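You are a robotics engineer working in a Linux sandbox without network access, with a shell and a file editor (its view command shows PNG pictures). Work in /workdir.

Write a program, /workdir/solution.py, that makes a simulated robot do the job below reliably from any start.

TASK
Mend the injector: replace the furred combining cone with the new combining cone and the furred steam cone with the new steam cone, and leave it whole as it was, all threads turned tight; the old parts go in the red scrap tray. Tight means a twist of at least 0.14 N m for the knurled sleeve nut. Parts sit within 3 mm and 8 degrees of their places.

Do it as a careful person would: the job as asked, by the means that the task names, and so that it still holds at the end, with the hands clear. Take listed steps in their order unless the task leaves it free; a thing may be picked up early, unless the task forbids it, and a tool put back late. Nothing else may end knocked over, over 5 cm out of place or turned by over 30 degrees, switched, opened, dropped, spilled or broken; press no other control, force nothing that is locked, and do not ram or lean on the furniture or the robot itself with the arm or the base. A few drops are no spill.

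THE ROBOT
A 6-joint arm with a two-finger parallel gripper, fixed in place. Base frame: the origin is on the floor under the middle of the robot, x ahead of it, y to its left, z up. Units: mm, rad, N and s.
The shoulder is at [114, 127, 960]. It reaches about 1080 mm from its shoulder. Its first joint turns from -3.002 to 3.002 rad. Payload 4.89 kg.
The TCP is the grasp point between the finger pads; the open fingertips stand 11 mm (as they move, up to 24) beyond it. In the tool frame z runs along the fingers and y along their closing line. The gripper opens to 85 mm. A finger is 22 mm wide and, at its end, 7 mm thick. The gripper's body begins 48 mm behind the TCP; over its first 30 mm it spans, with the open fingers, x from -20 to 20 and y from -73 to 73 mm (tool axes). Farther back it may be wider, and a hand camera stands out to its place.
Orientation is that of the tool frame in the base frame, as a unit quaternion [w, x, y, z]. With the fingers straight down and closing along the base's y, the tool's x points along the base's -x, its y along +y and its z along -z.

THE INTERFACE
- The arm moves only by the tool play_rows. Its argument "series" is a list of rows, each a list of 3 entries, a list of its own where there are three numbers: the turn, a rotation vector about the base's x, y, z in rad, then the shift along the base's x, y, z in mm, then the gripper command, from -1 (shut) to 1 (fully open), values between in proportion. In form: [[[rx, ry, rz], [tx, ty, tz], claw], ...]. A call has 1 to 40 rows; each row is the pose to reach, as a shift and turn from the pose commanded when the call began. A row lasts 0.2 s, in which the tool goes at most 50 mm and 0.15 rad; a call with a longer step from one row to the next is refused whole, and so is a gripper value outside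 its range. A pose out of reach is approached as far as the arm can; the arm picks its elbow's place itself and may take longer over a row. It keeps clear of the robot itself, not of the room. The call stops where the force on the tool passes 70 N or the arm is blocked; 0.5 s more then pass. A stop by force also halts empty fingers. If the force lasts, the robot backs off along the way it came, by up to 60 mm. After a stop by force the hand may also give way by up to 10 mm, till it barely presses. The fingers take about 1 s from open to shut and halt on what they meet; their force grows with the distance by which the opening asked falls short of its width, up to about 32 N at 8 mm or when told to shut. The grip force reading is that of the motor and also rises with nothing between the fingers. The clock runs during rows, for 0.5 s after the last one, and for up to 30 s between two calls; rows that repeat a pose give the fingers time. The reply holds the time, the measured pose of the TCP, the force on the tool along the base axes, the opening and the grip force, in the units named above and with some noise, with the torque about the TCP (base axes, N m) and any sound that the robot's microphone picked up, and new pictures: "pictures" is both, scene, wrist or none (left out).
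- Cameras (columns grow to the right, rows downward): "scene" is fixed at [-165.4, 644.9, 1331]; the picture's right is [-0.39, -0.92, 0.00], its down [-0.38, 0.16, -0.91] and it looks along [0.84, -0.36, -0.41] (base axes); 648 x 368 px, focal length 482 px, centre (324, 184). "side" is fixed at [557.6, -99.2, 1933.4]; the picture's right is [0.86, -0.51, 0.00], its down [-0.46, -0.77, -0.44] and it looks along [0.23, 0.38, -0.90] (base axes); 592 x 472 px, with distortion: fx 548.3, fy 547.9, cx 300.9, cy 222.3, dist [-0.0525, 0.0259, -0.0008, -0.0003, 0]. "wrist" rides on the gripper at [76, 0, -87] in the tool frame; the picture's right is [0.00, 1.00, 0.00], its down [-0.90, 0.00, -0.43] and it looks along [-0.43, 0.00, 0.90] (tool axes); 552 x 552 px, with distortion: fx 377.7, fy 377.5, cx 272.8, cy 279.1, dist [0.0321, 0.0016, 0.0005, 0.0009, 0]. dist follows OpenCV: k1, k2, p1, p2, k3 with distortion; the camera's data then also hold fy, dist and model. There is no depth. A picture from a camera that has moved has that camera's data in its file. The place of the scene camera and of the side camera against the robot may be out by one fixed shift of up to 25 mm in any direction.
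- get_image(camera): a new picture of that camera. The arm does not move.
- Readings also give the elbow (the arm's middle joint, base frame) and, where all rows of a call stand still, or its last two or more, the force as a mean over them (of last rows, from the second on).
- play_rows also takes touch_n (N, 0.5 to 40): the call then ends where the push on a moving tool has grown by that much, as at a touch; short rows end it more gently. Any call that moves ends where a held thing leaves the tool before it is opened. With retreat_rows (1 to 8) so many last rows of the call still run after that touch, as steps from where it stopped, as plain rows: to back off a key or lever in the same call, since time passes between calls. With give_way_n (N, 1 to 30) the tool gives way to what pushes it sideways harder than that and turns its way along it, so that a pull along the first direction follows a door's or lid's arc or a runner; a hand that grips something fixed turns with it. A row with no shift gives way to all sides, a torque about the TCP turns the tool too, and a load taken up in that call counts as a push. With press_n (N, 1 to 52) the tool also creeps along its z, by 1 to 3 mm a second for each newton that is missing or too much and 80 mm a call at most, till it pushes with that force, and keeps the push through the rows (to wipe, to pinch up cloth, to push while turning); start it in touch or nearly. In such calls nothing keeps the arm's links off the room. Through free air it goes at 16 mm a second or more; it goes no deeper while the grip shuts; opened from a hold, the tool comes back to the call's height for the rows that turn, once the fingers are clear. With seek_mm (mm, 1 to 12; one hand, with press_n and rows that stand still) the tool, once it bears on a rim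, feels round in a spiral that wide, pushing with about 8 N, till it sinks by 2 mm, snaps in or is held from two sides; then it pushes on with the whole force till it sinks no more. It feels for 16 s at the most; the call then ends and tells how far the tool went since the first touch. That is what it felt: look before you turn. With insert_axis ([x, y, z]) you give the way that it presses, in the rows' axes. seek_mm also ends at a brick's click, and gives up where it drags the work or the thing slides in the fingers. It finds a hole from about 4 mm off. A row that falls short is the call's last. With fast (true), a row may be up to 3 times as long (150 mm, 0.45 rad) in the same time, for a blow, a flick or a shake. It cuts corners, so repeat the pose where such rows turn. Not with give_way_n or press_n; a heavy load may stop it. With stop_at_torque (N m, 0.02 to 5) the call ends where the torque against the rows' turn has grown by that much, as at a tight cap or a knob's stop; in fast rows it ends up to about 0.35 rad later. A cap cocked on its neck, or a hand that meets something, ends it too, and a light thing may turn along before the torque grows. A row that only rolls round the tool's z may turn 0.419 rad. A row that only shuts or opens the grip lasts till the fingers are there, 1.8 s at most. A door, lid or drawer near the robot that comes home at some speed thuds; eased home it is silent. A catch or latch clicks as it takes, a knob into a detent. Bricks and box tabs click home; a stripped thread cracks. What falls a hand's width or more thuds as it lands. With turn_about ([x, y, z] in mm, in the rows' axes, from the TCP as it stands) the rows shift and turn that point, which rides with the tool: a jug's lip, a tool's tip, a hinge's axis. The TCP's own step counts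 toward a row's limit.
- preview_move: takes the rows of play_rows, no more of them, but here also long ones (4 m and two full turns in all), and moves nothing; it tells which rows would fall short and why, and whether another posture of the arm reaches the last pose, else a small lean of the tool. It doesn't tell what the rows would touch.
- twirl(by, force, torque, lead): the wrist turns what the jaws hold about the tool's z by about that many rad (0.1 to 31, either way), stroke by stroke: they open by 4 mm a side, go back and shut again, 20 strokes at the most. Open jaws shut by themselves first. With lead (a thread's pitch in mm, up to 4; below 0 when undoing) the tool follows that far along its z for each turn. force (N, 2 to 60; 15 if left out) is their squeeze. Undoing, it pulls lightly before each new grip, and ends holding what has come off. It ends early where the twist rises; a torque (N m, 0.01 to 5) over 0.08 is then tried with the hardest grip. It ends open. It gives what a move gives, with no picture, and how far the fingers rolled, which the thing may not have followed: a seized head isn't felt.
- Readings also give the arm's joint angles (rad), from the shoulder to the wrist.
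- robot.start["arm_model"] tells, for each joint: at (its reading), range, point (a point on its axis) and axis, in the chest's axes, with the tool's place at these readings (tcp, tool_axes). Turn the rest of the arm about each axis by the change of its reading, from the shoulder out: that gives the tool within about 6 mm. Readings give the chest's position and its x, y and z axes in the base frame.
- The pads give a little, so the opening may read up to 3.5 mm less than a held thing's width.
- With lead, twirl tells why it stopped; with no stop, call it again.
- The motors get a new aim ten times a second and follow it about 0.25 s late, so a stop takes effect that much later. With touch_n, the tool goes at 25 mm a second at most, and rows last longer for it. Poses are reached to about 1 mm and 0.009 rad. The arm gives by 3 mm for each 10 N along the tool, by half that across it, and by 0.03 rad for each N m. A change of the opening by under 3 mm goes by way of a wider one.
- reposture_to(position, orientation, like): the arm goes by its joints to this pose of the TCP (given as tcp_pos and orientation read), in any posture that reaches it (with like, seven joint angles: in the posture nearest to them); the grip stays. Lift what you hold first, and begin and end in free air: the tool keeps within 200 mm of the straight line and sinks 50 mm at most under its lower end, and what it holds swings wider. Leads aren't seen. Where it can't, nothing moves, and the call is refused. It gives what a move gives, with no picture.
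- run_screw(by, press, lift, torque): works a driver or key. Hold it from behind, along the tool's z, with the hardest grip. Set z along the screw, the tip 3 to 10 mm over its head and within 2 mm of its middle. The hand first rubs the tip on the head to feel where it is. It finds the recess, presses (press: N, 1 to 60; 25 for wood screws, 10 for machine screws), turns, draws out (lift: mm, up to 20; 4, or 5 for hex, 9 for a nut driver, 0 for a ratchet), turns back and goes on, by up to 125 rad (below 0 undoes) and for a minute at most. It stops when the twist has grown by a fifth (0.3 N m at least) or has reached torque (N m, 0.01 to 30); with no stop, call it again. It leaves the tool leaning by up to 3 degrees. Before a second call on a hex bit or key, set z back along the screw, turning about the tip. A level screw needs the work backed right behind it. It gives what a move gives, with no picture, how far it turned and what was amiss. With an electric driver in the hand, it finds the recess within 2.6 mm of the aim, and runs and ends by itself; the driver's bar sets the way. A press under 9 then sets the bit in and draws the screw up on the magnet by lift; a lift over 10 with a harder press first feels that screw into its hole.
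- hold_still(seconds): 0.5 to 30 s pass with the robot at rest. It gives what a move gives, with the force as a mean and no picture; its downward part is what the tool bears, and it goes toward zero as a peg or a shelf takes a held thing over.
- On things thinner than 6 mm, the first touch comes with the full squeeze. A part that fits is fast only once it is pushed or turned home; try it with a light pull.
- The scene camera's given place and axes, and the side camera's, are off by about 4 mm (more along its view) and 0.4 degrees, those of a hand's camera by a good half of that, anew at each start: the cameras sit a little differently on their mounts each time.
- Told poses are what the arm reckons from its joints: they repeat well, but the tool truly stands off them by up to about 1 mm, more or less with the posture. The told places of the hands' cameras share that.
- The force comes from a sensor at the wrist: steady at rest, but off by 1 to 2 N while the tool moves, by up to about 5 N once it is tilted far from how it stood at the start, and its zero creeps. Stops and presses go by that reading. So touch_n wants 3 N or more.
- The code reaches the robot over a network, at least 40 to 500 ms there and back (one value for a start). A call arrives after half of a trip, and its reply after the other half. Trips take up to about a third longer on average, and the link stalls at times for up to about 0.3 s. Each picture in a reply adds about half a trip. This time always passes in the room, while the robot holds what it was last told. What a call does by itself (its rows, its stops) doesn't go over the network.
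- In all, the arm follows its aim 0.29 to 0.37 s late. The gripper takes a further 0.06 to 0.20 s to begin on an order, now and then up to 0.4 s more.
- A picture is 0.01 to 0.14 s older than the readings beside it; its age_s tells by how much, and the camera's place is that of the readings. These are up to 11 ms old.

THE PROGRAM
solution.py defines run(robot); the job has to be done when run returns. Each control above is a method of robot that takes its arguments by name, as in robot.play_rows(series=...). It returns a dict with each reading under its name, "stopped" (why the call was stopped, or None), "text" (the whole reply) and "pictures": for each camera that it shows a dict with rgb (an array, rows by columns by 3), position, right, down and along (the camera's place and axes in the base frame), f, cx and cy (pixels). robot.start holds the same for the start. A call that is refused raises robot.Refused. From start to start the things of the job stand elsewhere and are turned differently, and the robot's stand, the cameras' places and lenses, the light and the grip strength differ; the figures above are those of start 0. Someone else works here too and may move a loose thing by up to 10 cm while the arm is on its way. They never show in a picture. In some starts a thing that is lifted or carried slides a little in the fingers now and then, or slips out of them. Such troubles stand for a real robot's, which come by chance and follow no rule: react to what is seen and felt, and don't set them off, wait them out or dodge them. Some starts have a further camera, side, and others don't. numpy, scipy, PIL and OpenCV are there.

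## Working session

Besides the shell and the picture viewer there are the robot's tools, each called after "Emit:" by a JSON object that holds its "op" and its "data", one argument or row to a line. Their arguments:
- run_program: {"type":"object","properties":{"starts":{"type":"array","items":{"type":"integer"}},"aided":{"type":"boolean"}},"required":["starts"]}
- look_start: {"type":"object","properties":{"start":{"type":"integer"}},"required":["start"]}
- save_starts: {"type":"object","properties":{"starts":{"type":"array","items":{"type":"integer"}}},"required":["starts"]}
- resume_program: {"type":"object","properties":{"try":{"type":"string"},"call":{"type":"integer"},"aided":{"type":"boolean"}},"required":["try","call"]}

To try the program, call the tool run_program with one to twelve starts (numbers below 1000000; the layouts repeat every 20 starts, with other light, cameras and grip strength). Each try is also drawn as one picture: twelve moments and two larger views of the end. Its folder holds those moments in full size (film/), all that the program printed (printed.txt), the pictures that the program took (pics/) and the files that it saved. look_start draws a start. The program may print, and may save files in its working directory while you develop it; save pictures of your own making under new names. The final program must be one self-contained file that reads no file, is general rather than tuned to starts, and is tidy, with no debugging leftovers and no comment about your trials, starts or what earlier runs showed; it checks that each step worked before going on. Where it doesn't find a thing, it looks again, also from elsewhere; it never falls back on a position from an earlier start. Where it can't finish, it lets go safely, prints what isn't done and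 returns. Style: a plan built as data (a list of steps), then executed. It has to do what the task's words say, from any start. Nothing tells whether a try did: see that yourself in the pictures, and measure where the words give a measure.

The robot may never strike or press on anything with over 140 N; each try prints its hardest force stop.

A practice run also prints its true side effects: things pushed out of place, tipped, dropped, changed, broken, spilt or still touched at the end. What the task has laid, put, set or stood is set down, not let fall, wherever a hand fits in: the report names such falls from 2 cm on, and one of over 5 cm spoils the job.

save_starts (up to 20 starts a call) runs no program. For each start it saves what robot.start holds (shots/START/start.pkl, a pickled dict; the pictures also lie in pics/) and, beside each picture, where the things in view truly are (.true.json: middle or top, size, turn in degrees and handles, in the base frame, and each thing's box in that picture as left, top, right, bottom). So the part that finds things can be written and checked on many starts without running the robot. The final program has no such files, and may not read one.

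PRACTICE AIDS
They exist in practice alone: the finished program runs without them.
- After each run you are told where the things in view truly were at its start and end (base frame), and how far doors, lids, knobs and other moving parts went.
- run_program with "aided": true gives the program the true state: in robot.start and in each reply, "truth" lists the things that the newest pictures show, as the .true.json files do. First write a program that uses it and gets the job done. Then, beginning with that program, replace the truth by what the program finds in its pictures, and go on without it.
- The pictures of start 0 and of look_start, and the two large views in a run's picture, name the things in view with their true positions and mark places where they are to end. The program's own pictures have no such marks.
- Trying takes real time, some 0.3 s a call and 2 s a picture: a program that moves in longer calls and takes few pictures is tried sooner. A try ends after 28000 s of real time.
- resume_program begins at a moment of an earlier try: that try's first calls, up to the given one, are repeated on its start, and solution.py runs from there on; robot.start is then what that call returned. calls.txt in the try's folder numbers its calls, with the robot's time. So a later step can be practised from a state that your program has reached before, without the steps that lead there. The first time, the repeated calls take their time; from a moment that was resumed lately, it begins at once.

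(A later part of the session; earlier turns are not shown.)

```bash
cd /workdir && cat src/5_planner.py src/6_job.py
```

```text
# ---------------------------------------------------------------- choosing poses and ways

ALL_ROUND = np.arange(0, 2 * np.pi, np.pi / 12)
WRIST_SHELL = 62 * np.vstack([spokes(UP, 8), 0.7 * (spokes(UP, 8) - UP), -UP])


def rotated(axes, vectors):
    return np.einsum("...ij,...j->...i", axes, vectors)


class Planner:
    """Rates candidate tool poses by the room they leave and picks the best."""

    def __init__(self, reach, bench, eye):
        self.reach, self.bench, self.eye = reach, bench, eye

    def room(self, tools, openings, target=None, headroom=0):
        """Per pose: the least margin to the things about, to full stretch and to the wrist's stop."""
        hand = hand_points(*map(round, openings))
        posture = self.reach.posture(tools)
        shells = (posture.joints[:, :, None] + WRIST_SHELL).reshape(len(tools.tcp), -1, 3)
        padding = np.append(hand[:, 2] < -15, np.ones(shells.shape[1])).astype(np.float32)
        clearances = []
        for first in range(0, len(shells), 200):
            (tcp, axes), shell = entry(tools, slice(first, first + 200)), shells[first:first + 200]
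            points = np.concatenate([tcp[:, None] + hand @ axes.transpose(0, 2, 1), shell], axis=1, dtype=np.float32)
            points[..., 2] -= 7 * padding
            clearances.append((self.bench.clearance(points, target) - 3 * padding).min(axis=1))
        slack = self.reach.posture(shifted(tools, UP * headroom)).slack
        return np.min([np.concatenate(clearances), slack - 5,
                       100 * (self.reach.roll_limit - 0.1 - np.abs(posture.roll))], axis=0)

    def ease(self, tools, room):
        """A mild liking for ample room and an unwound wrist."""
        return 0.03 * np.minimum(room, 30) - 0.25 * np.abs(self.reach.posture(tools).roll)

    def route(self, start, goal, opening):
        """The shortest of a few ways up, round and down again that keeps clear."""
        ends = np.array([self.reach.blendable(start), self.reach.blendable(goal)])
        injector = self.bench.slabs[BASE].centre
        open_air = injector - 200 * level(heading(injector))

        def cost(path):
            tightness = np.maximum(18 - self.room(shifted(path, -UP * 22), (opening,), headroom=22), 0)
            return len(path.tcp) + 0.02 * (tightness ** 2).sum()

        paths = []
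        for pull, rise in itertools.product((0, 0.3, 0.7), (0, 130, 180, 240, 340)):
            raised = ends.copy()
            raised[:, 2] = np.maximum(raised[:, 2], self.bench.height + rise)
            pulled = raised.copy()
            pulled[:, :2] += pull * (open_air[:2] - raised[:, :2])
            paths += [path_through([ends[0], raised[0], *pulled, raised[1], ends[1]])]
            paths += [path_through([ends[0], *pulled, ends[1]])] if pull else []
        return min(paths, key=cost)

    def vantages(self, target, opening, count, distances=(75, 120)):
        """Poses from which the camera sees the target unhindered, from differing sides."""
        yaw, lean, *offset = grid(ALL_ROUND[::2], (0, 0.3, -0.3, 0.55, -0.55), (30, 75), (0, 50, -50), distances).T
        axes = tool_axes(yaw, lean)
        tools = ToolPose(target - rotated(axes, np.transpose(offset)), axes)
        sights = tools.tcp + axes @ self.eye - target
        lines = target + unit(sights)[:, None] * np.arange(12, 150, 6)[:, None]
        room = self.room(shifted(tools, -UP * 22), (opening,), headroom=22)
        merit = (np.minimum(room, 18) / 4 + np.minimum(self.bench.clearance(lines, target).min(axis=1), 14) / 6
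                 - np.linalg.norm(sights, axis=1) / 100 - np.abs(lean) + self.ease(tools, room))
        for _ in range(count):
            best = merit.argmax()
            yield entry(tools, best)
            merit -= 3 * np.maximum(1 - np.linalg.norm(unit(sights) - unit(sights[best]), axis=1) / 0.75, 0)

    def grasp(self, shape, pose, most_cant):
        """The best way to grip a part's head from above, if possible with a small enough cant."""
        tip = fingertip(2 * shape.radius)
        if is_upright(pose):
            yaw, lean, depth, aside = grid(ALL_ROUND, (0, 0.17, -0.17, 0.35, -0.35, 0.55, -0.55),
                                           shape.depths, (0, 6, -6)).T
            points, off_centre = pose.at + depth[:, None] * pose.axis, np.abs(aside)
        else:
            yaws = ALL_ROUND if pose.axis[2] > 0.8 else heading(pose.axis) + np.array([0, np.pi])
            yaw, lean, depth = grid(yaws, np.linspace(-0.8, 0.8, 9), shape.head * np.array([0.35, 0.5, 0.75, 1])).T
            aside, off_centre = PAD_HALF_WIDTH * np.sign(lean.round(3)), 0
            points = pose.at + depth[:, None] * pose.axis
            points[:, 2] = np.maximum(underside(shape, pose) + FLOOR_GAP, points[:, 2] - 9)
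        axes = tool_axes(yaw, lean)
        tools = ToolPose(points - axes[..., 0] * aside[:, None] - axes[..., 2] * tip, axes)
        head = (pose.at + np.linspace(0, shape.head, 30)[:, None] * pose.axis - tools.tcp[:, None]) @ axes
        gripped = (np.abs(head[..., 0]) < PAD_HALF_WIDTH) & (np.abs(head[..., 2] - tip + PAD_LENGTH / 2) < PAD_LENGTH / 2)
        cant = np.arccos(np.clip(axes[..., 2] @ pose.axis, -1, 1))
        room = self.room(tools, (2 * shape.radius, shape.jaws), middle(shape, pose), HOVER)
        merit = (np.minimum(room, 4.5) + 4 * np.minimum(gripped.mean(axis=1), 0.75) - 0.1 * off_centre
                 - 1.5 * cant - 0.5 * (cant > 0.05) - 1.5 * (cant > most_cant) + self.ease(tools, room))
        if room[merit.argmax()] < -6:
            raise Mishap("there is no room for the fingers")
        return entry(tools, merit.argmax())

    def upright(self, hold, at, opening, sweep=0.0):
        """The best pose that stands what is held at a place, with room to turn it by sweep."""
        yaw, turned = grid(ALL_ROUND, np.linspace(0, sweep, 9 if sweep else 1)).T
        tools = carrying(hold, Pose(at, -UP), level(yaw + turned))
        room = self.room(tools, (opening,), at, HOVER / 2)
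        merit = (np.minimum(room, 6) + self.ease(tools, room)).reshape(len(ALL_ROUND), -1).min(axis=1)
        return entry(tools, np.flatnonzero(turned == 0)[merit.argmax()])

    def placement(self, shape, hold, spots):
        """The best tool pose to set what is held on one of the spots: standing, else lying handily."""
        options = []
        for (rank, spot), angle in itertools.product(enumerate(spots), ALL_ROUND):
            closing = level(angle + np.pi / 2)
            for axis, next_axes in ((-UP, tool_axes(angle)), (level(angle), tool_axes(angle + np.pi, -0.8)),
                                    (-level(angle), tool_axes(angle, -0.8))):
                tool = carrying(hold, resting(shape, spot, axis, spot[2]), closing)
                if tool.axes[2, 2] < -0.6:
                    options.append((*tool, spot + UP * 18 - 24 * next_axes[:, 2], next_axes, -3 * axis[2] - 0.03 * rank))
        tcp, axes, next_tcp, next_axes, liking = map(np.array, zip(*options))
        tools = ToolPose(tcp, axes)
        room = self.room(tools, (2 * shape.radius, shape.jaws), headroom=HOVER)
        next_room = self.room(ToolPose(next_tcp, next_axes), (shape.jaws,), headroom=HOVER)
        merit = np.minimum(room, 4) + np.clip(next_room, -15, 25) / 6 + liking + self.ease(tools, room)
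        return entry(tools, merit.argmax())


# ---------------------------------------------------------------- the job

class Job:
    """What is known of the work, and the actions that the plan is made of."""

    def __init__(self, robot):
        self.arm, self.reach = Arm(robot), Reach(robot.start)
        self.start = self.arm.tool
        self.pictures = robot.start["pictures"]
        self.optics = Optics(self.pictures["wrist"])
        self.bench = self.planner = None
        self.injector = None  # the foot of its axis
        self.stack = [BODY, OLD_COMBINING, OLD_STEAM, NUT]
        self.top = None       # height of the uppermost face on the injector, over the bench
        self.places = {}      # where parts were put since the last survey
        self.surveys = 0

    # ------------------------------------------------------------ moving and looking

    def go(self, goal):
        if self.planner:
            self.arm.follow(self.planner.route(self.arm.tool, goal, self.arm.opening))
        else:
            self.arm.follow(path_through([self.reach.blendable(self.arm.tool), self.reach.blendable(goal)]))

    def rise(self):
        if stopped := self.arm.slide_to(self.reach.above(self.arm.tool, HOVER), 8):
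            raise Mishap(f"lifting was stopped ({stopped})")

    def look(self, goal=None):
        if goal is not None:
            self.go(goal)
        picture = self.arm.picture()
        return View(picture, self.arm.tool, self.arm.opening, self.optics)

    def look_round(self, target, count, **options):
        return [self.look(goal) for goal in self.planner.vantages(target, self.arm.opening, count, **options)]

    def adopt(self, bench):
        eye = (np.array(self.pictures["wrist"]["position"]) - self.start.tcp) @ self.start.axes
        self.bench, self.planner = bench, Planner(self.reach, bench, eye)
        self.places.clear()
        foot = bench.slabs[BASE].centre
        if self.injector is None or np.linalg.norm(foot - self.injector) > 4:
            self.injector = foot

    def survey(self, centre, height):
        """Views of the bench from a row of stations high over it; each survey stands somewhere else."""
        along, inward = ((0, 0), (65, 70), (-65, -40))[self.surveys % 3]
        self.surveys += 1
        distance = np.hypot(*centre[:2])
        stations = []
        for offset, nearer in ((260, 100), (130, 40), (0, 100), (-130, 40), (-260, 100)):
            yaw = heading(centre) + (offset + along) / distance
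            radius = min(distance - inward, 820) - nearer
            stations.append(ToolPose(radius * level(yaw) + UP * (height + TALL + 45), tool_axes(yaw)))
        if heading(self.arm.tool.tcp) < heading(centre):
            stations.reverse()
        return [self.look(station) for station in stations]

    def spot_face(self, view, shape, guess, reach):
        spot, clarity = spot_rings(view, shape, guess, reach)
        if clarity < LEAST_CLARITY:
            raise Mishap("a part is no longer where it was")
        return spot

    def sight_injector(self):
        """Measure the injector's axis anew on the face of its top part."""
        face = self.injector + UP * self.top
        views = self.look_round(face, 2)
        spots = [self.spot_face(view, self.stack[-1].shape, face, 6) for view in views]
        face, miss = triangulate(views, spots, face[2], 0.5)
        if miss > 1.2:
            raise Mishap("two views of the injector disagree")
        self.injector = np.append(face[:2], self.bench.height)

    def feel_top(self, highest, force=None):
        """Touch the top of the injector with shut fingers, and press on it if asked; gives its z."""
        self.arm.set_opening(0)
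        tips = Hold(np.array([0, 0, fingertip(0)]), 0.0)
        goal = self.planner.upright(tips, self.injector + UP * highest, 0)
        self.go(self.reach.above(goal, 12))
        if not self.arm.feel_to(shifted(goal, -UP * min(highest - MOUTH.seat + 4, 62)), 1.5):
            raise Mishap("the injector is no longer where it was")
        height = held_pose(self.arm.tool, tips).at[2]
        if force:
            self.arm.press(force)
            self.arm.slide_to(shifted(self.arm.tool, UP * 6), 3)
            self.arm.feel_to(shifted(self.arm.tool, -UP * 12), 1.5)
            height = held_pose(self.arm.tool, tips).at[2]
        self.rise()
        return height

    def inspect(self, part, spot):
        """The exact pose of the part near a spot, or None if something else lies there."""
        views, floors = self.look_round(spot, 3), self.bench.floors(spot)
        fits = {other: fit_part(views, other, spot, floors) for other in PARTS if other.colour == part.colour}
        pose, overlap = fits[part]
        if overlap < max(LEAST_OVERLAP, *(fit[1] for fit in fits.values())):
            return None
        if is_upright(pose):
            spots = [spot_rings(view, part.shape, pose.at, 3)[0] for view in views]
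            face, miss = triangulate(views, spots, pose.at[2], 0.5)
            pose = Pose(face, -UP) if miss < 1 else pose
        return pose

    def likely_spots(self, part):
        """The survey's patches of the part's colour that may be the part, the likeliest first."""
        rated = []
        for spot in self.bench.spots[part.colour]:
            overlap = fit_part(self.bench.views, part, spot, self.bench.floors(spot))[1]
            if overlap > 0.35:
                rated.append((overlap - np.linalg.norm(spot - self.injector) / 2500, spot))
        return [spot for _, spot in sorted(rated, key=lambda rating: -rating[0])]

    def on_injector(self, part):
        return part is self.stack[-1] or self.top > self.stack[-1].shape.seat + 4

    def locate(self, part):
        if self.on_injector(part):
            return Pose(self.injector + UP * self.top, -UP)
        for spot in [self.places[part]] if part in self.places else self.likely_spots(part)[:3]:
            if pose := self.inspect(part, spot):
                return pose
        raise Mishap(f"the {part.name} was not found")

    # ------------------------------------------------------------ handling parts

    def last_look(self, part, pose):
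        """Make sure from right over a part that it is still there, and correct its place."""
        view = self.look()
        if is_upright(pose):
            return Pose(self.spot_face(view, part.shape, pose.at, 4), pose.axis)
        if Silhouettes([view], part, middle(part.shape, pose)).overlap(pose) < 0.35:
            raise Mishap(f"the {part.name} is no longer where it was")
        return pose

    def pick(self, part, most_cant):
        shape, mounted = part.shape, self.on_injector(part)
        seen = self.locate(part)
        self.bench.forget_loose(middle(shape, seen), shape.length / 2)
        threaded = mounted and part is NUT
        if threaded:
            hold = Hold(np.array([0, 0, fingertip(2 * shape.radius) - shape.depths[0]]), 0.0)
            grasp = self.planner.upright(hold, seen.at, TWIRL_OPENING, STROKE)
        else:
            grasp = self.planner.grasp(shape, seen, most_cant)
        self.arm.set_opening(shape.jaws)
        self.go(self.reach.above(grasp, HOVER))
        pose = self.last_look(part, seen)
        grasp = shifted(grasp, pose.at - seen.at)
        if mounted:
            self.injector = np.append(pose.at[:2], self.bench.height)
        if self.arm.feel_to(shifted(grasp, UP * 4), 4) or self.arm.feel_to(grasp, 1.5):
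            if self.arm.tool.tcp[2] > grasp.tcp[2] + 3:
                raise Mishap(f"the fingers met something on the way to the {part.name}")
            self.arm.slide_to(shifted(self.arm.tool, UP * 1.5), 1.5)
        hold = hold_of(self.arm.tool, pose)
        if threaded:
            self.undo_thread(grasp)
        else:
            self.arm.set_opening(0)
        if not self.arm.spans(part, 1.6):
            self.arm.set_opening(max(shape.jaws, self.arm.opening + 6))
            raise Mishap(f"the fingers did not close on the {part.name}")
        self.arm.load = Load(part, hold)
        self.places.pop(part, None)
        if part is self.stack[-1]:
            self.stack.pop()
        self.top = self.stack[-1].shape.seat
        self.rise()

    def turn_back(self, goal):
        """Wind the open hand back to where its strokes began."""
        ends = [self.reach.blendable(tool) for tool in (self.arm.tool, ToolPose(self.arm.tool.tcp, goal.axes))]
        self.arm.follow(path_through(ends))

    def undo_thread(self, grasp):
        for _ in range(3):
            self.arm.twirl(-31, force=25)
            if self.arm.spans(NUT, 4):
                return
            self.turn_back(grasp)
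        raise Mishap("the sleeve nut does not come off")

    def check_hold(self):
        """See how the part sits in the fingers now; tells whether it has swung."""
        part, before = self.arm.load
        after = fit_hold(self.look(), part.shape, before)
        self.arm.load = Load(part, after)
        return abs(after.cant - before.cant) > 0.1

    def carry(self, choose):
        """Bring the held part over its goal, where choose(hold) gives the tool's pose; gives that pose."""
        for _ in range(3):
            goal = choose(self.arm.load.hold)
            pose = held_pose(goal, self.arm.load.hold)
            self.go(self.reach.above(goal, HOVER))
            if not self.check_hold():
                return carrying(self.arm.load.hold, pose, goal.axes[:, 1])
        raise Mishap(f"the {self.arm.load.part.name} keeps shifting in the fingers")

    def release(self):
        self.arm.set_opening(self.arm.load.part.shape.jaws)
        self.rise()

    def set_down(self, spots):
        part = self.arm.load.part
        goal = self.carry(lambda hold: self.planner.placement(part.shape, hold, spots))
        touched = self.arm.feel_to(shifted(goal, UP * 14), 4) or self.arm.feel_to(shifted(goal, -UP * 8), 1.5)
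        if not touched or self.arm.tool.tcp[2] > goal.tcp[2] + 9:
            raise Mishap(f"the {part.name} found no footing")
        self.places[part] = middle(part.shape, held_pose(goal, self.arm.load.hold))
        self.bench.loose.append(Post(self.places[part] + UP * part.shape.length / 2, part.shape.length / 2))
        self.release()

    def put_aside(self):
        self.set_down(self.bench.spare_spots(self.injector, 16))

    def take(self, part, most_cant):
        """Get the part into the hand at no more than this cant, setting it down in between if need be."""
        for _ in range(4):
            if not self.arm.load:
                self.pick(part, most_cant)
            if abs(self.arm.load.hold.cant) <= most_cant:
                return
            self.put_aside()
        raise Mishap(f"the {part.name} could not be gripped the right way round")

    def bring_onto_injector(self, part, way_in, sweep=0.0):
        """Lower the held part onto the injector until it bears; gives its seated tool pose."""
        self.sight_injector()
        seat = self.injector + UP * part.shape.seat
        goal = self.carry(lambda hold: self.planner.upright(hold, seat, TWIRL_OPENING if sweep else part.shape.jaws, sweep))
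        if not (self.arm.feel_to(shifted(goal, UP * (way_in + 8)), 4) or self.arm.feel_to(shifted(goal, -UP * 8), 1.5)):
            raise Mishap(f"the {part.name} did not meet the injector")
        self.arm.press(SEATING_FORCE)
        if self.arm.tool.tcp[2] > goal.tcp[2] + way_in - 2:
            self.arm.press(SEATING_FORCE, seek_mm=4)
        if self.arm.tool.tcp[2] > goal.tcp[2] + way_in - 2:
            raise Mishap(f"the {part.name} does not go on")
        return goal

    def check_seated(self, part, force=None):
        self.top = self.feel_top(part.shape.seat + 10, force) - self.bench.height
        if abs(self.top - part.shape.seat) > 1.5:
            raise Mishap(f"the {part.name} sits {self.top - part.shape.seat:+.1f} mm off its seat")
        self.stack.append(part)

    # ------------------------------------------------------------ steps

    def find_bench(self):
        """Look out over the room, first where the scene camera points, until tray and injector show."""
        camera = self.pictures["scene"]
        aim = heading(np.array(camera["position"]) + 1100 * np.array(camera["along"]))
        self.arm.set_opening(0)
        views, area, heights = [], Area(np.zeros(3), 1300, 5), self.start.tcp[2] - np.arange(180, 520, 7)
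        for turn in (0.2, 0.5, 0.8, -0.1, -0.4, -0.8, -1.2, -0.3, 0.6, 1.2, 1.6):
            yaw = np.clip(aim + turn, -2.5, 2.5)
            views.append(self.look(ToolPose(620 * level(yaw) + UP * (self.start.tcp[2] + 60), tool_axes(yaw, 0.3))))
            height = len(views) > 1 and find_bench_height(views[-3:], area, heights)
            if height and (base := find_slab(views[-3:], BASE, area, height)):
                views = self.survey(base.centre, height + 10)
                height = find_bench_height(views, Area(base.centre, 480, 3), height + np.arange(-42, 43, 3)) or height
                return self.adopt(Bench(views, base.centre, height))
        raise Mishap("the injector and the scrap tray were not found")

    def calibrate(self):
        """Learn the camera's mount and the bench's height by viewing and touching the sleeve nut."""
        face, outward = self.injector + UP * SLEEVE.seat, heading(self.injector)
        views, spots = [], []
        self.arm.set_opening(45)
        for turn, height, inward in ((0, 110, 50), (1.5, 100, 40), (1.5, 50, 10), (0, 50, 10), (-1.5, 50, 10), (-1.5, 100, 40)):
            views.append(self.look(ToolPose(face + UP * height - inward * level(outward), tool_axes(outward + turn))))
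            spots.append(self.spot_face(views[-1], SLEEVE, face, 16 if len(views) < 3 else 9))
            face = triangulate(views, spots, face[2], 5)[0]
        pixels = [view.pixels(spot) for view, spot in zip(views, spots)]
        face = solve_mount(views, pixels, face, 20)[0]
        self.injector = face - UP * SLEEVE.seat
        face[2] = self.feel_top(SLEEVE.seat + 8)
        face, misfit = solve_mount(views, pixels, face, 0.2)
        if misfit > 1:
            self.optics.mount[:] = 0
            raise Mishap("the views of the sleeve nut disagree")
        for view in self.bench.views:
            view.place_camera()
        self.injector, self.top = face - UP * SLEEVE.seat, SLEEVE.seat
        self.adopt(Bench(self.bench.views, self.injector, self.injector[2]))

    def find_spare(self, part):
        if not self.likely_spots(part):
            raise Mishap(f"the {part.name} was not found")

    def park(self, part):
        self.take(part, np.pi)
        self.put_aside()

    def scrap(self, part):
        self.take(part, np.pi)
        tray = self.bench.slabs[TRAY]
        if not self.bench.tray_stands_still(self.look_round(tray.centre + UP * TRAY.height, 1, distances=(170, 220))[0]):
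            raise Mishap("the scrap tray has been moved")
        spots = tray.points((-28, 28, 0), (0, -15, 15)) + UP * TRAY_FLOOR
        self.set_down([spot for spot in spots if self.bench.clearance(spot + UP * 10) > 18] or spots)
        view = self.look()
        round_it = self.places[part] + grid(*[np.arange(-28, 29, 2)] * 2, [0])
        if 4 * (view.sample(view.furred * view.free, round_it) > 0.5).sum() < 40:
            raise Mishap(f"the {part.name} does not show in the tray")

    def fit(self, part):
        self.take(part, MOST_CANT)
        self.bring_onto_injector(part, part.shape.length - part.shape.head)
        self.release()
        self.check_seated(part, SEATING_FORCE)

    def screw_on(self, part):
        self.take(part, 0.06)
        goal = self.bring_onto_injector(part, 16, -STROKE)
        if abs(self.arm.load.hold.cant) > 0.06:
            raise Mishap(f"the {part.name} sits askew in the fingers")
        self.arm.load = None
        for _ in range(2):
            stopped = self.arm.twirl(31, force=20, torque=TIGHT_TORQUE)
            self.turn_back(goal)
            if stopped:
                break
        self.arm.set_opening(0)
        rows = [(-UP * angle, np.zeros(3)) for angle in np.linspace(0.006, 0.24, 40)]
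        tight = self.arm.spans(part, 1.6) and self.arm.play(rows, stop_at_torque=LEAST_TORQUE)
        self.arm.set_opening(part.shape.jaws)
        self.rise()
        if not tight:
            raise Mishap(f"the {part.name} does not come tight")
        self.check_seated(part)

    def withdraw(self):
        yaw = heading(self.injector)
        self.go(ToolPose(self.injector - 220 * level(yaw) + UP * (TALL + 20), tool_axes(yaw)))

    # ------------------------------------------------------------ when things go wrong

    def regroup(self):
        """Back off and find out afresh where everything is."""
        if self.bench:
            self.rise()
            self.adopt(Bench(self.survey(self.injector, self.bench.height), self.injector, self.bench.height))
            if self.top is not None and not self.arm.load:
                self.top = self.feel_top(self.stack[-1].shape.seat + 45) - self.bench.height

    def let_go(self):
        """Leave the hand empty and clear of the work."""
        if self.bench:
            with suppress(Mishap):
                self.rise()
                if self.arm.load:
                    self.put_aside()
            with suppress(Mishap):
                self.withdraw()
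```

```bash
cd /workdir && cat src/7_plan.py dev.py off.py tools.py build.sh; ls runs
```

```text
# ---------------------------------------------------------------- the plan

Step = namedtuple("Step", "text action arguments")

PLAN = [
    Step("find the injector and map the bench", Job.find_bench, ()),
    Step("calibrate the wrist camera", Job.calibrate, ()),
    Step("find the new combining cone", Job.find_spare, (NEW_COMBINING,)),
    Step("find the new steam cone", Job.find_spare, (NEW_STEAM,)),
    Step("unscrew the sleeve nut and stand it aside", Job.park, (NUT,)),
    Step("put the furred steam cone in the scrap tray", Job.scrap, (OLD_STEAM,)),
    Step("put the furred combining cone in the scrap tray", Job.scrap, (OLD_COMBINING,)),
    Step("fit the new combining cone", Job.fit, (NEW_COMBINING,)),
    Step("fit the new steam cone", Job.fit, (NEW_STEAM,)),
    Step("screw the sleeve nut on tight", Job.screw_on, (NUT,)),
    Step("take the hand clear", Job.withdraw, ()),
]


def carry_out(job, step):
    """Try a step until it has worked, looking afresh after each mishap; tells whether it has."""
    for attempt in range(ATTEMPTS):
        try:
            if attempt:
                job.regroup()
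            step.action(job, *step.arguments)
            return True
        except Mishap as mishap:
            print(f"{step.text}: {mishap}")
    return False


def run(robot):
    job = Job(robot)
    for index, step in enumerate(PLAN):
        if not carry_out(job, step):
            job.let_go()
            print("Not done: " + "; ".join(left.text for left in PLAN[index:]))
            return
    print("The injector is mended.")


# ================================================================ development logging
import pickle as _pk, time as _tm
np.set_printoptions(precision=2, suppress=True, linewidth=220)
_S = {"n": 0, "truth": {}, "job": None, "t": 0}
def _log(*a):
    with open("log.txt", "a") as f: print(*a, file=f)
def _fmt(x):
    if isinstance(x, (Part, Slab)): return x.name
    if isinstance(x, Shape): return f"shape{x.length}"
    if isinstance(x, ToolPose):
        if x.tcp.ndim > 1: return f"path[{len(x.tcp)}]"
        return f"<{x.tcp.round(1)} yaw{np.degrees(heading(x.axes[:,1])-np.pi/2):.0f} tilt{np.degrees(np.arccos(np.clip(-x.axes[2,2],-1,1))):.0f}>"
    if isinstance(x, View): return f"v{x._n}"
    if isinstance(x, Hold): return f"Hold({x.at.round(2)},{np.degrees(x.cant):.1f}deg)"
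    if isinstance(x, (list, tuple)): return "(" + ", ".join(map(_fmt, x[:7])) + ")"
    if isinstance(x, (float, np.floating)): return f"{x:.3f}"
    if isinstance(x, Area) or (isinstance(x, np.ndarray) and x.size > 12): return ""
    if isinstance(x, (Job, Planner, Bench, Arm)) or callable(x): return ""
    return str(x)
def _trace(owner, name, enter=False):
    f = owner[name] if isinstance(owner, dict) else getattr(owner, name)
    def g(*a, **k):
        if enter: _log(f"== {name}", _fmt(a))
        t = _tm.process_time(); r = f(*a, **k)
        if not enter: _log(f"   . {name}", _fmt(a), "->", _fmt(r), f"[{_tm.process_time()-t:.1f}s]" if _tm.process_time()-t > 0.5 else "")
        return r
    owner.__setitem__(name, g) if isinstance(owner, dict) else setattr(owner, name, g)
for _n in ("spot_rings", "triangulate", "solve_mount", "fit_part", "fit_hold", "find_bench_height"): _trace(globals(), _n)
for _n in ("grasp", "upright", "placement"): _trace(Planner, _n)
for _n in ("tray_stands_still",): _trace(Bench, _n)
for _n in ("pick", "survey", "sight_injector", "inspect", "set_down", "bring_onto_injector", "check_seated", "regroup", "let_go"): _trace(Job, _n, True)
for _n in ("feel_top", "last_look"): _trace(Job, _n)
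_view_init = View.__init__
def _vi(self, picture, tool, opening, optics):
    _view_init(self, picture, tool, opening, optics); self._n = _S["n"]
    _pk.dump(dict(pic={**picture, "rgb": cv2.imencode(".png", picture["rgb"])[1]}, tool=tuple(tool), opening=opening, mount=optics.mount.copy(), cast=optics.cast, truth=dict(_S["truth"])), open(f"v{self._n}.pkl", "wb"))
View.__init__ = _vi
_adopt = Job.adopt
def _ad(self, bench):
    _adopt(self, bench)
    _log("   . bench", bench.height, {s.name: p and (p.centre[:2].round(1).tolist(), round(float(np.degrees(p.yaw)))) for s, p in bench.slabs.items()}, {k: np.array(v).round(0).tolist() for k, v in bench.spots.items()}, "mount", self.optics.mount * [1, 1, 1, 1e3, 1e3, 1e3], "views", [v._n for v in bench.views])
Job.adopt = _ad
_route = Planner.route
def _rt(self, start, goal, opening):
    p = _route(self, start, goal, opening); r = self.room(p, (opening,))
    if r.min() < 12: _log("   ! route room", r.round(0))
    return p
Planner.route = _rt
_room = Planner.grasp
def _gr(self, shape, pose, most):
    g = _room(self, shape, pose, most)
    _log("   . room", self.room(ToolPose(g.tcp[None], g.axes[None]), (2 * shape.radius, shape.jaws), middle(shape, pose), HOVER), _fmt(hold_of(g, pose)))
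    return g
Planner.grasp = _gr
_cmd = Arm.command
def _c(self, control, **k):
    r = _cmd(self, control, **k); R = self.reading; _S["n"] += 1
    o = {a: b for a, b in k.items() if a not in ("series", "insert_axis")}
    tr = ""
    if R.get("pictures") and R.get("truth"):
        _S["truth"].update({t["name"]: t for t in R["truth"]})
        tr = " ".join(f"[{t['name'].replace(' cone','').replace('knurled sleeve ','').replace('combining','comb')} {t['centre']} t{t['tilt']}]" for t in R["truth"] if t["name"].endswith(("cone", "sleeve nut")) and "centre" in t)
    extra = " ".join(l for l in R["text"].split("\n") if not l.startswith(("chest", "elbow", "joint", "orient", "t:", "tcp", "ft_", "gripper", "grasp", "mean", "stopped", "pictures", "wrist")))[:260]
    _log(f"{_S['n']} t{R['t']:.0f} {control[:4]}{len(k.get('series', ''))} {o or ''} {_fmt(self.tool)} roll{R['joint angles'][-1]:.2f} w{R['gripper_width']} F{R['ft_force']} T{R['ft_torque'][2]}", ("STOP " + r[:70]) if r else "", extra, tr)
    return r
Arm.command = _c
_co = carry_out
def carry_out(job, step):
    _log("#####", step.text); return _co(job, step)
_print = print
def print(*a, **k):
    if not k: _log("PRINT", *a); _print(f"[{_S['n']}]", *a)
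    else: _print(*a, **k)
from tools import *
import time
exec(''.join(open(f).read() for f in sorted(glob.glob('/workdir/src/[1-6]*.py'))))
def O(s): return Optics(load(s if s not in (25,31) else {25:5,31:11}[s])['pictures']['wrist'])
def V(run,n,mount):
    x=X(run,n);l=x['last'];q=l['orientation']
    return View(x['pic'],ToolPose(np.array(l['tcp_pos']),Rotation.from_quat(q[1:]+q[:1]).as_matrix()),l['gripper_width'],mount)
np.set_printoptions(precision=2,suppress=True,linewidth=200)
def draw_bench(b,extra=()):
    num=sum(np.stack([v.flatten(np.exp(v.log[...,c])*v.free,b.area,b.height) for c in range(3)],-1) for v in b.views)
    den=sum(v.flatten(v.free,b.area,b.height) for v in b.views)
    im=np.clip(num/np.maximum(den,1e-3)[...,None],0,255).astype(np.uint8).copy()
    cols=[(255,128,128),(255,255,255),(0,255,255),(255,128,0),(255,255,0),(255,0,255)]
    for k,c in enumerate(cols):
        cv2.drawContours(im,cv2.findContours((b.distances[...,k]<0).astype(np.uint8),cv2.RETR_LIST,cv2.CHAIN_APPROX_SIMPLE)[0],-1,c,1)
    cv2.drawContours(im,cv2.findContours((b.spare>35).astype(np.uint8),cv2.RETR_LIST,cv2.CHAIN_APPROX_SIMPLE)[0],-1,(0,160,0),1)
    for ps,c in ((b.sockets,(0,0,255)),(b.loose,(0,255,0))):
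        for p in ps: cv2.circle(im,tuple(int(x) for x in b.area.cells(p.top)),int(p.radius/b.area.step),c,1)
    for p in extra: cv2.drawMarker(im,tuple(int(x) for x in b.area.cells(p)),(255,255,255),cv2.MARKER_CROSS,5)
    return im[::-1].copy()
def L(run,n,op=None):
    x=pickle.load(open(glob.glob(f'/workdir/runs/{run}/v{n}.pkl')[0],'rb'));x['pic']['rgb']=cv2.imdecode(x['pic']['rgb'],1)
    if op is None:
        op=Optics.__new__(Optics);op.cast=x['cast'];op.mount=x['mount']
    v=View(x['pic'],ToolPose(*x['tool']),x['opening'],op);v.truth=x['truth'];v.n=n
    v.rgb=cv2.undistort(x['pic']['rgb'],v.lens,np.array(x['pic']['dist'],float));return v
import pickle,json,glob,cv2,numpy as np
def load(s): return pickle.load(open(f'/workdir/shots/{s}/start.pkl','rb'))
def truth(s):
    seen={}
    for f in glob.glob(f'/workdir/shots/{s}/pics/*.true.json'):
        for t in json.load(open(f))['things']: seen[t['name']]=t
    return seen
def proj(p,X):
    X=np.atleast_2d(np.array(X,float))-np.array(p['position'])
    x=X@np.array(p['right']);y=X@np.array(p['down']);z=X@np.array(p['along'])
    x=x/z;y=y/z
    d=p.get('dist',[0]*5); r2=x*x+y*y
    k=1+d[0]*r2+d[1]*r2*r2+d[4]*r2**3
    xd=x*k+2*d[2]*x*y+d[3]*(r2+2*x*x); yd=y*k+d[2]*(r2+2*y*y)+2*d[3]*x*y
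    return np.stack([p['f']*xd+p['cx'],p.get('fy',p['f'])*yd+p['cy']],1)
def ortho(p,x0,x1,y0,y1,z,res):
    xs=np.arange(x0,x1,res);ys=np.arange(y1,y0,-res)
    X,Y=np.meshgrid(xs,ys)
    uv=proj(p,np.stack([X.ravel(),Y.ravel(),np.full(X.size,z)],1)).reshape(X.shape+(2,)).astype(np.float32)
    return cv2.remap(p['rgb'],uv[...,0],uv[...,1],cv2.INTER_CUBIC)
def sheet(ims,cols,name,labels=None):
    h=max(i.shape[0] for i in ims); w=max(i.shape[1] for i in ims)
    rows=-(-len(ims)//cols)
    out=np.zeros((rows*h,cols*w,3),np.uint8)
    for k,i in enumerate(ims):
        r,c=divmod(k,cols); out[r*h:r*h+i.shape[0],c*w:c*w+i.shape[1]]=i if i.ndim==3 else i[...,None]
        if labels: cv2.putText(out,str(labels[k]),(c*w+4,r*h+16),0,0.5,(255,255,0),1)
    cv2.imwrite(f'/workdir/viz/{name}.png',out[:,:,::-1])
def crop(im,u,v,r,z):
    M=np.array([[z,0,-(u-r)*z],[0,z,-(v-r)*z]],float)
    return cv2.warpAffine(im,M,(int(2*r*z),int(2*r*z)),flags=cv2.INTER_CUBIC)
def X(run,n): return pickle.load(open(glob.glob(f'/workdir/runs/{run}*/x_{n}.pkl')[0],'rb'))
def ray(p,uv):
    K=np.array([[p['f'],0,p['cx']],[0,p.get('fy',p['f']),p['cy']],[0,0,1.]])
    n=cv2.undistortPoints(np.array(uv,float).reshape(-1,1,2),K,np.array(p.get('dist',[0.]*5),float)).reshape(-1,2)
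    d=n[:,:1]*np.array(p['right'])+n[:,1:]*np.array(p['down'])+np.array(p['along'])
    return d/np.linalg.norm(d,axis=1,keepdims=True)
def tri(obs):
    A=np.zeros((3,3));b=np.zeros(3)
    for p,uv in obs:
        d=ray(p,uv)[0];M=np.eye(3)-np.outer(d,d);A+=M;b+=M@np.array(p['position'])
    return np.linalg.solve(A,b)
def onz(p,uv,z):
    d=ray(p,uv);o=np.array(p['position']);return o+d*((z-o[2])/d[:,2:])
#!/bin/bash
cd /workdir; cat src/[1-7]*.py > solution.py
[ "$1" = dev ] && cat dev.py >> solution.py
python3 -c "import ast;ast.parse(open('solution.py').read())" && wc -l solution.py
002_start0
003_start0
004_start0
005_start0
006_start14
006_start17
006_start25
006_start31
006_start4
006_start9
008_start0
008_start17
008_start4
008_start9
009_start0
009_start17
009_start4
009_start9
```

```bash
cd /workdir && sed 's/ \[\(new\|furred\|nut\).*//' runs/009_start4/log.txt | cut -c1-330 | sed -n '95,175p'
```

```text
63 t136 play13  <[ 619.8  487.7 1071.5] yaw-236 tilt0> roll-1.63 w45.2 F[-0.3, -0.3, -0.5] T0.01   
64 t137 play1 {'pictures': 'wrist'} <[ 619.8  487.7 1071.6] yaw-236 tilt0> roll-1.62 w45.2 F[0.2, -0.5, -0.4] T0.01  
   . spot_rings (v64, shape42, [651.71 512.17 971.1 ], 16) -> ([652.01 513.03 971.1 ], 0.374) 
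   . triangulate ((v62, v64), ([651.71 512.17 971.1 ], [652.01 513.03 971.1 ]), 971.100, 5) -> ([651.95 512.7  970.86], 0.409) 
65 t139 play3  <[ 644.   505.8 1020.4] yaw-236 tilt0> roll-1.62 w45.2 F[-1.1, 0.6, -0.1] T0.01   
66 t140 play1 {'pictures': 'wrist'} <[ 644.   505.8 1020.6] yaw-236 tilt0> roll-1.62 w45.2 F[-0.9, 1.0, -0.4] T0.02  
   . spot_rings (v66, shape42, [651.95 512.7  970.86], 9) -> ([652.06 512.93 970.86], 0.385) 
   . triangulate ((v62, v64, v66), ([651.71 512.17 971.1 ], [652.01 513.03 971.1 ], [652.06 512.93 970.86]), 970.860, 5) -> ([652.   512.81 970.78], 0.483) 
67 t144 play17  <[ 644.   506.8 1021. ] yaw38 tilt0> roll-0.12 w45.2 F[-0.9, -0.4, -0.2] T0.02   
68 t145 play1 {'pictures': 'wrist'} <[ 643.9  506.7 1021. ] yaw38 tilt0> roll-0.12 w45.2 F[-0.8, 0.1, -0.3] T0.02  
   . spot_rings (v68, shape42, [652.   512.81 970.78], 9) -> ([651.37 512.5  970.78], 0.304) 
   . triangulate ((v62, v64, v66, v68), ([651.71 512.17 971.1 ], [652.01 513.03 971.1 ], [652.06 512.93 970.86], [651.37 512.5  970.78]), 970.784, 5) -> ([651.93 512.91 970.37], 0.460) 
69 t150 play17  <[ 643.6  506.9 1020. ] yaw-48 tilt0> roll1.37 w45.2 F[-0.9, 0.4, -0.2] T0.01   
70 t150 play1 {'pictures': 'wrist'} <[ 643.6  506.9 1020. ] yaw-48 tilt0> roll1.37 w45.2 F[-1.1, 0.5, 0.0] T0.02  
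   . spot_rings (v70, shape42, [651.93 512.91 970.37], 9) -> ([651.31 512.36 970.37], 0.357) 
   . triangulate ((v62, v64, v66, v68, v70), ([651.71 512.17 971.1 ], [652.01 513.03 971.1 ], [652.06 512.93 970.86], [651.37 512.5  970.78], [651.31 512.36 970.37]), 970.374, 5) -> ([651.75 512.72 970.62], 0.595) 
71 t152 play3  <[ 620.6  487.6 1070.7] yaw-48 tilt0> roll1.37 w45.2 F[-0.5, -0.1, -0.6] T0.0   
72 t153 play1 {'pictures': 'wrist'} <[ 620.7  487.8 1070.5] yaw-48 tilt0> roll1.37 w45.2 F[-0.4, 0.0, -0.8] T0.0  
   . spot_rings (v72, shape42, [651.75 512.72 970.62], 9) -> ([651.28 512.57 970.62], 0.367) 
   . triangulate ((v62, v64, v66, v68, v70, v72), ([651.71 512.17 971.1 ], [652.01 513.03 971.1 ], [652.06 512.93 970.86], [651.37 512.5  970.78], [651.31 512.36 970.37], [651.28 512.57 970.62]), 970.615, 5) -> ([651.68 512.69 970.59], 0.616) 
   . solve_mount ((v62, v64, v66, v68, v70, v72), ([276.65 321.99], [196.47 262.43], [246.81 306.02], [273.82 321.42], [295.39 303.55], [345.02 259.79]), [651.68 512.69 970.59], 20) -> ([651.48 512.84 970.24], 0.216) 
73 t155 play1  <[ 620.7  487.7 1070.5] yaw-48 tilt0> roll1.37 w0.0 F[-0.2, -0.6, -0.7] T0.0   
   . upright (, Hold([ 0.    0.   24.23],0.0deg), [651.48 512.84 978.24], 0) -> <[ 651.5  512.8 1002.5] yaw30 tilt0> 
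74 t158 play14  <[ 651.6  513.2 1014.6] yaw30 tilt0> roll0.02 w0.0 F[-0.6, -0.5, -0.2] T0.01   
75 t162 play39 {'touch_n': 4} <[651.8 513.2 995.8] yaw30 tilt0> roll0.02 w0.0 F[-0.8, 0.2, 0.6] T0.03 STOP stopped in row 17: the force on the tool changed by as much as was ask  
76 t165 play8  <[ 651.1  513.2 1048.3] yaw30 tilt0> roll0.02 w0.0 F[-0.5, -0.2, -0.7] T-0.01   
   . feel_top (, 120) -> 971.565 
   . solve_mount ((v62, v64, v66, v68, v70, v72), ([276.65 321.99], [196.47 262.43], [246.81 306.02], [273.82 321.42], [295.39 303.55], [345.02 259.79]), [651.48 512.84 971.57], 0.200) -> ([651.46 512.84 971.56], 0.220) 
   . bench 859.5594642344255 {'scrap tray': ([537.6, 644.4], 126), 'injector base': ([654.2, 513.0], 144), 'cone board': ([738.8, 365.8], 138)} {'brass': [[505.0, 831.0, 866.0], [774.0, 369.0, 886.0], [841.0, 327.0, 866.0]], 'furred': []} mount [ 0.05  0.72 -0.32  1.61  2.29 -0.71] views [51, 53, 55, 57, 59]
##### find the new combining cone
   . fit_part ((v51, v53, v55, v57, v59), new combining cone, [505.15 830.88 865.56], [859.56]) -> (([501.91 818.8  867.06], [0.06 1.   0.  ]), 0.618) 
   . fit_part ((v51, v53, v55, v57, v59), new combining cone, [773.77 369.03 885.56], [869.56]) -> (([773.47 369.03 897.56], [ 0.  0. -1.]), 0.812) 
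   . fit_part ((v51, v53, v55, v57, v59), new combining cone, [841.38 327.   865.56], [859.56]) -> (([840.78 327.6  859.56], [0. 0. 1.]), 0.498) 
##### find the new steam cone
   . fit_part ((v51, v53, v55, v57, v59), new steam cone, [505.15 830.88 865.56], [859.56]) -> (([501.25 821.28 881.56], [ 0.  0. -1.]), 0.550) 
   . fit_part ((v51, v53, v55, v57, v59), new steam cone, [773.77 369.03 885.56], [869.56]) -> (([776.47 368.43 891.56], [ 0.  0. -1.]), 0.742) 
   . fit_part ((v51, v53, v55, v57, v59), new steam cone, [841.38 327.   865.56], [859.56]) -> (([846.36 320.15 865.56], [-0.53  0.85  0.  ]), 0.665) 
##### unscrew the sleeve nut and stand it aside
== pick (, sleeve nut, 3.142)
   . upright (, Hold([ 0.    0.   -8.08],0.0deg), [651.46 512.84 971.56], 42, 2.400) -> <[651.5 512.8 963.5] yaw-45 tilt0> 
77 t167 play1  <[ 651.2  513.3 1048.2] yaw30 tilt0> roll0.02 w34.8 F[-0.8, -0.1, -1.4] T-0.01   
78 t170 play13  <[ 651.5  513.  1015.3] yaw-45 tilt0> roll1.33 w34.8 F[-1.3, -0.1, -0.6] T0.02   
79 t171 play1 {'pictures': 'wrist'} <[ 651.5  513.  1015.4] yaw-45 tilt0> roll1.33 w34.8 F[-1.2, 0.1, -0.3] T0.02  
   . spot_rings (v79, shape42, [651.46 512.84 971.56], 4) -> ([651.57 512.91 971.56], 0.352) 
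   . last_look (, sleeve nut, ([651.46 512.84 971.56], [-0. -0. -1.])) -> ([651.57 512.91 971.56], [-0. -0. -1.]) 
80 t175 play13 {'touch_n': 4} <[652.  512.4 967.4] yaw-45 tilt0> roll1.32 w34.8 F[-1.2, -0.2, -0.3] T0.03   
81 t176 play4 {'touch_n': 4} <[652.1 513.6 963.6] yaw-45 tilt0> roll1.33 w34.8 F[-0.5, 0.1, 0.4] T0.02   
82 t240 twir0 {'by': -31, 'lead': -1.0, 'force': 25} <[651.2 513.7 965.7] yaw-175 tilt1> roll-2.68 w42.4 F[-0.5, 0.0, -1.1] T0.0  fingers rolled: -13.456 strokes: 6 
83 t245 play20  <[651.3 513.8 966.1] yaw32 tilt0> roll-0.01 w42.4 F[-0.7, 0.4, -1.1] T0.0   
84 t248 play11  <[651.2 513.6 965.2] yaw-45 tilt0> roll1.33 w42.4 F[-0.7, 0.6, -1.5] T0.01   
85 t319 twir0 {'by': -31, 'lead': -1.0, 'force': 25} <[652.1 513.6 966.8] yaw-176 tilt0> roll-2.68 w42.0 F[-1.4, 0.2, -0.2] T0.01  fingers rolled: -16.581 strokes: 6 
86 t324 play20  <[651.9 513.6 967. ] yaw31 tilt0> roll-0.01 w42.0 F[-1.6, 0.1, -0.9] T0.01   
87 t327 play11  <[652.1 513.6 967.3] yaw-45 tilt0> roll1.32 w42.0 F[-1.6, 0.2, 0.0] T-0.01   
88 t402 twir0 {'by': -31, 'lead': -1.0, 'force': 25} <[651.9 513.5 970. ] yaw-175 tilt0> roll-2.69 w42.0 F[-1.5, 0.1, -0.7] T0.01  fingers rolled: -16.581 strokes: 6 
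89 t407 play20  <[651.9 513.8 970.3] yaw32 tilt0> roll-0.01 w42.0 F[-1.1, 0.1, 0.2] T0.01   
90 t410 play11  <[651.7 513.2 970.2] yaw-45 tilt0> roll1.33 w42.0 F[-0.7, 0.4, -0.3] T0.01   
PRINT unscrew the sleeve nut and stand it aside: the sleeve nut does not come off
== regroup ()
91 t412 play8  <[ 651.9  513.1 1021.7] yaw-45 tilt0> roll1.32 w42.0 F[-1.9, 0.4, -1.5] T-0.01   
== survey (, [651.57 512.91 859.56], 859.559)
92 t415 play11  <[ 599.   275.9 1204.7] yaw25 tilt0> roll-0.18 w42.0 F[-0.8, 0.2, -0.3] T0.0   
93 t416 play1 {'pictures': 'wrist'} <[ 599.   276.1 1204.7] yaw25 tilt0> roll-0.18 w42.0 F[-0.7, -0.5, -0.8] T0.01  
94 t418 play5  <[ 597.9  399.2 1204.8] yaw34 tilt0> roll-0.15 w42.0 F[-1.2, -0.5, 0.0] T0.01   
95 t419 play1 {'pictures': 'wrist'} <[ 597.9  399.1 1204.8] yaw34 tilt0> roll-0.15 w42.0 F[-1.1, -0.5, -0.1] T0.02  
96 t421 play5  <[ 484.6  447.2 1204.7] yaw43 tilt0> roll-0.15 w42.0 F[-0.7, 0.4, -0.9] T0.01   
97 t422 play1 {'pictures': 'wrist'} <[ 484.9  447.  1204.6] yaw43 tilt0> roll-0.15 w42.0 F[-1.0, 0.7, -0.3] T0.01  
98 t424 play5  <[ 445.6  563.8 1204.4] yaw52 tilt0> roll-0.13 w42.0 F[-0.7, -0.3, -0.7] T0.01   
99 t425 play1 {'pictures': 'wrist'} <[ 445.7  563.8 1204.2] yaw52 tilt0> roll-0.13 w42.0 F[-0.6, -0.6, -0.3] T0.01  
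100 t427 play5  <[ 323.4  574.8 1205.1] yaw61 tilt0> roll-0.13 w42.0 F[-0.4, 0.0, -1.1] T0.0   
101 t428 play1 {'pictures': 'wrist'} <[ 323.4  574.8 1205.1] yaw61 tilt0> roll-0.13 w42.0 F[-0.6, 0.1, -1.2] T-0.01  
   . bench 859.5594642344255 {'scrap tray': ([537.8, 644.8], 126), 'injector base': ([654.0, 513.1], 144), 'cone board': ([739.4, 366.2], 138)} {'brass': [[841.0, 326.0, 866.0], [777.0, 369.0, 882.0]], 'furred': []} mount [ 0.05  0.72 -0.32  1.61  2.29 -0.71] views [93, 95, 97, 99, 101]
102 t430 play1  <[ 323.4  574.8 1205.1] yaw61 tilt0> roll-0.13 w0.0 F[-0.7, 0.2, -0.8] T-0.01   
   . upright (, Hold([ 0.    0.   24.23],0.0deg), [ 651.57  512.91 1016.56], 0) -> <[ 651.6  512.9 1040.8] yaw30 tilt0> 
103 t433 play12  <[ 650.8  512.8 1052.4] yaw30 tilt0> roll0.02 w0.0 F[-0.7, 0.2, -0.1] T0.01   
104 t440 play39 {'touch_n': 4} <[651.9 513.2 999.8] yaw30 tilt0> roll0.01 w0.0 F[-1.0, 0.5, 1.2] T0.01 STOP stopped in row 31: the force on the tool changed by as much as was ask  
105 t442 play8  <[ 651.5  513.2 1051.6] yaw30 tilt0> roll0.01 w0.0 F[-0.3, 0.2, -1.3] T0.0   
   . feel_top (, 157) -> 975.565 
== pick (, sleeve nut, 3.142)
   . upright (, Hold([ 0.    0.   -8.08],0.0deg), [651.57 512.91 975.57], 42, 2.400) -> <[651.6 512.9 967.5] yaw-45 tilt0> 
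106 t444 play1  <[ 651.5  513.2 1051.6] yaw30 tilt0> roll0.01 w34.8 F[-0.1, 0.0, -0.9] T0.0   
107 t447 play13  <[ 652.   513.5 1019.3] yaw-45 tilt0> roll1.33 w34.8 F[-0.8, 0.4, -0.2] T0.01   
```

```bash
cd /workdir && sed 's/ \[\(new\|furred\|nut\).*//' runs/009_start4/log.txt | grep -n "twir" | cut -c1-330; echo; sed 's/ \[\(new\|furred\|nut\).*//' runs/009_start17/log.txt | grep -n "twir" | cut -c1-330; echo; grep -h twirl runs/00[2-5]*/calls.txt | cut -c1-250; grep -h -i "twirl\|rolled" runs/00[2-5]*/printed.txt | cut -c1-300 | head -20; ls runs/005_start0 | head
```

```text
142:82 t240 twir0 {'by': -31, 'lead': -1.0, 'force': 25} <[651.2 513.7 965.7] yaw-175 tilt1> roll-2.68 w42.4 F[-0.5, 0.0, -1.1] T0.0  fingers rolled: -13.456 strokes: 6 
145:85 t319 twir0 {'by': -31, 'lead': -1.0, 'force': 25} <[652.1 513.6 966.8] yaw-176 tilt0> roll-2.68 w42.0 F[-1.4, 0.2, -0.2] T0.01  fingers rolled: -16.581 strokes: 6 
148:88 t402 twir0 {'by': -31, 'lead': -1.0, 'force': 25} <[651.9 513.5 970. ] yaw-175 tilt0> roll-2.69 w42.0 F[-1.5, 0.1, -0.7] T0.01  fingers rolled: -16.581 strokes: 6 
181:111 t528 twir0 {'by': -31, 'lead': -1.0, 'force': 25} <[652.3 513.6 970.7] yaw-175 tilt1> roll-2.68 w41.6 F[-0.2, -0.2, -0.2] T0.02  fingers rolled: -16.581 strokes: 6 
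184:114 t592 twir0 {'by': -31, 'lead': -1.0, 'force': 25} <[651.9 513.8 977.4] yaw-175 tilt1> roll-2.68 w27.6 F[-1.5, 0.0, -2.0] T-0.01 STOP it has come off its thread and is still held fingers rolled: -13.439 strokes: 5 

109:62 t200 twir0 {'by': -31, 'lead': -1.0, 'force': 25} <[688.6 484.6 966.6] yaw-185 tilt0> roll-2.57 w42.2 F[0.1, -0.1, -0.2] T0.0  fingers rolled: -13.282 strokes: 6 
112:65 t280 twir0 {'by': -31, 'lead': -1.0, 'force': 25} <[688.9 485.  973.6] yaw-186 tilt1> roll-2.55 w27.5 F[-0.7, 0.5, -1.5] T-0.02 STOP it has come off its thread and is still held fingers rolled: -16.406 strokes: 6 

19 67.1 s twirl
19 67.1 s twirl
22 123.0 s twirl
24 170.9 s twirl
19 67.1 s twirl
22 123.0 s twirl
24 170.9 s twirl
19 67.1 s twirl
22 123.0 s twirl
24 170.9 s twirl
135 326.2 s twirl
137 377.8 s twirl
139 401.2 s twirl
twirl | t: 67.1 tcp_pos: [648.8, 509.0, 963.4] orientation: [0.007, -0.203, 0.979, 0.003] ft_force: [-0.4, 0.4, 0.0] mean force: [-0.26, 0.19, 0.06] ft_torque: [-0.07, -0.04, -0.01] gripper_width: 41.6 grasp_force: 0.0 joint angles: [0.539, 0.716, 0.0, 1.052, 1.782, 1.569, 0.129] fingers rolled: -6.
dict_keys(['stopped', 'text', 't', 'tcp_pos', 'orientation', 'ft_force', 'mean force', 'ft_torque', 'gripper_width', 'grasp_force', 'joint angles', 'elbow', 'chest position', 'chest axes', 'fingers rolled', 'strokes', 'truth', 'pictures'])
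calls.txt
film
film.png
log.txt
pics
printed.txt
solution.py
x_i0.pkl
x_i1.pkl
x_i2.pkl
```

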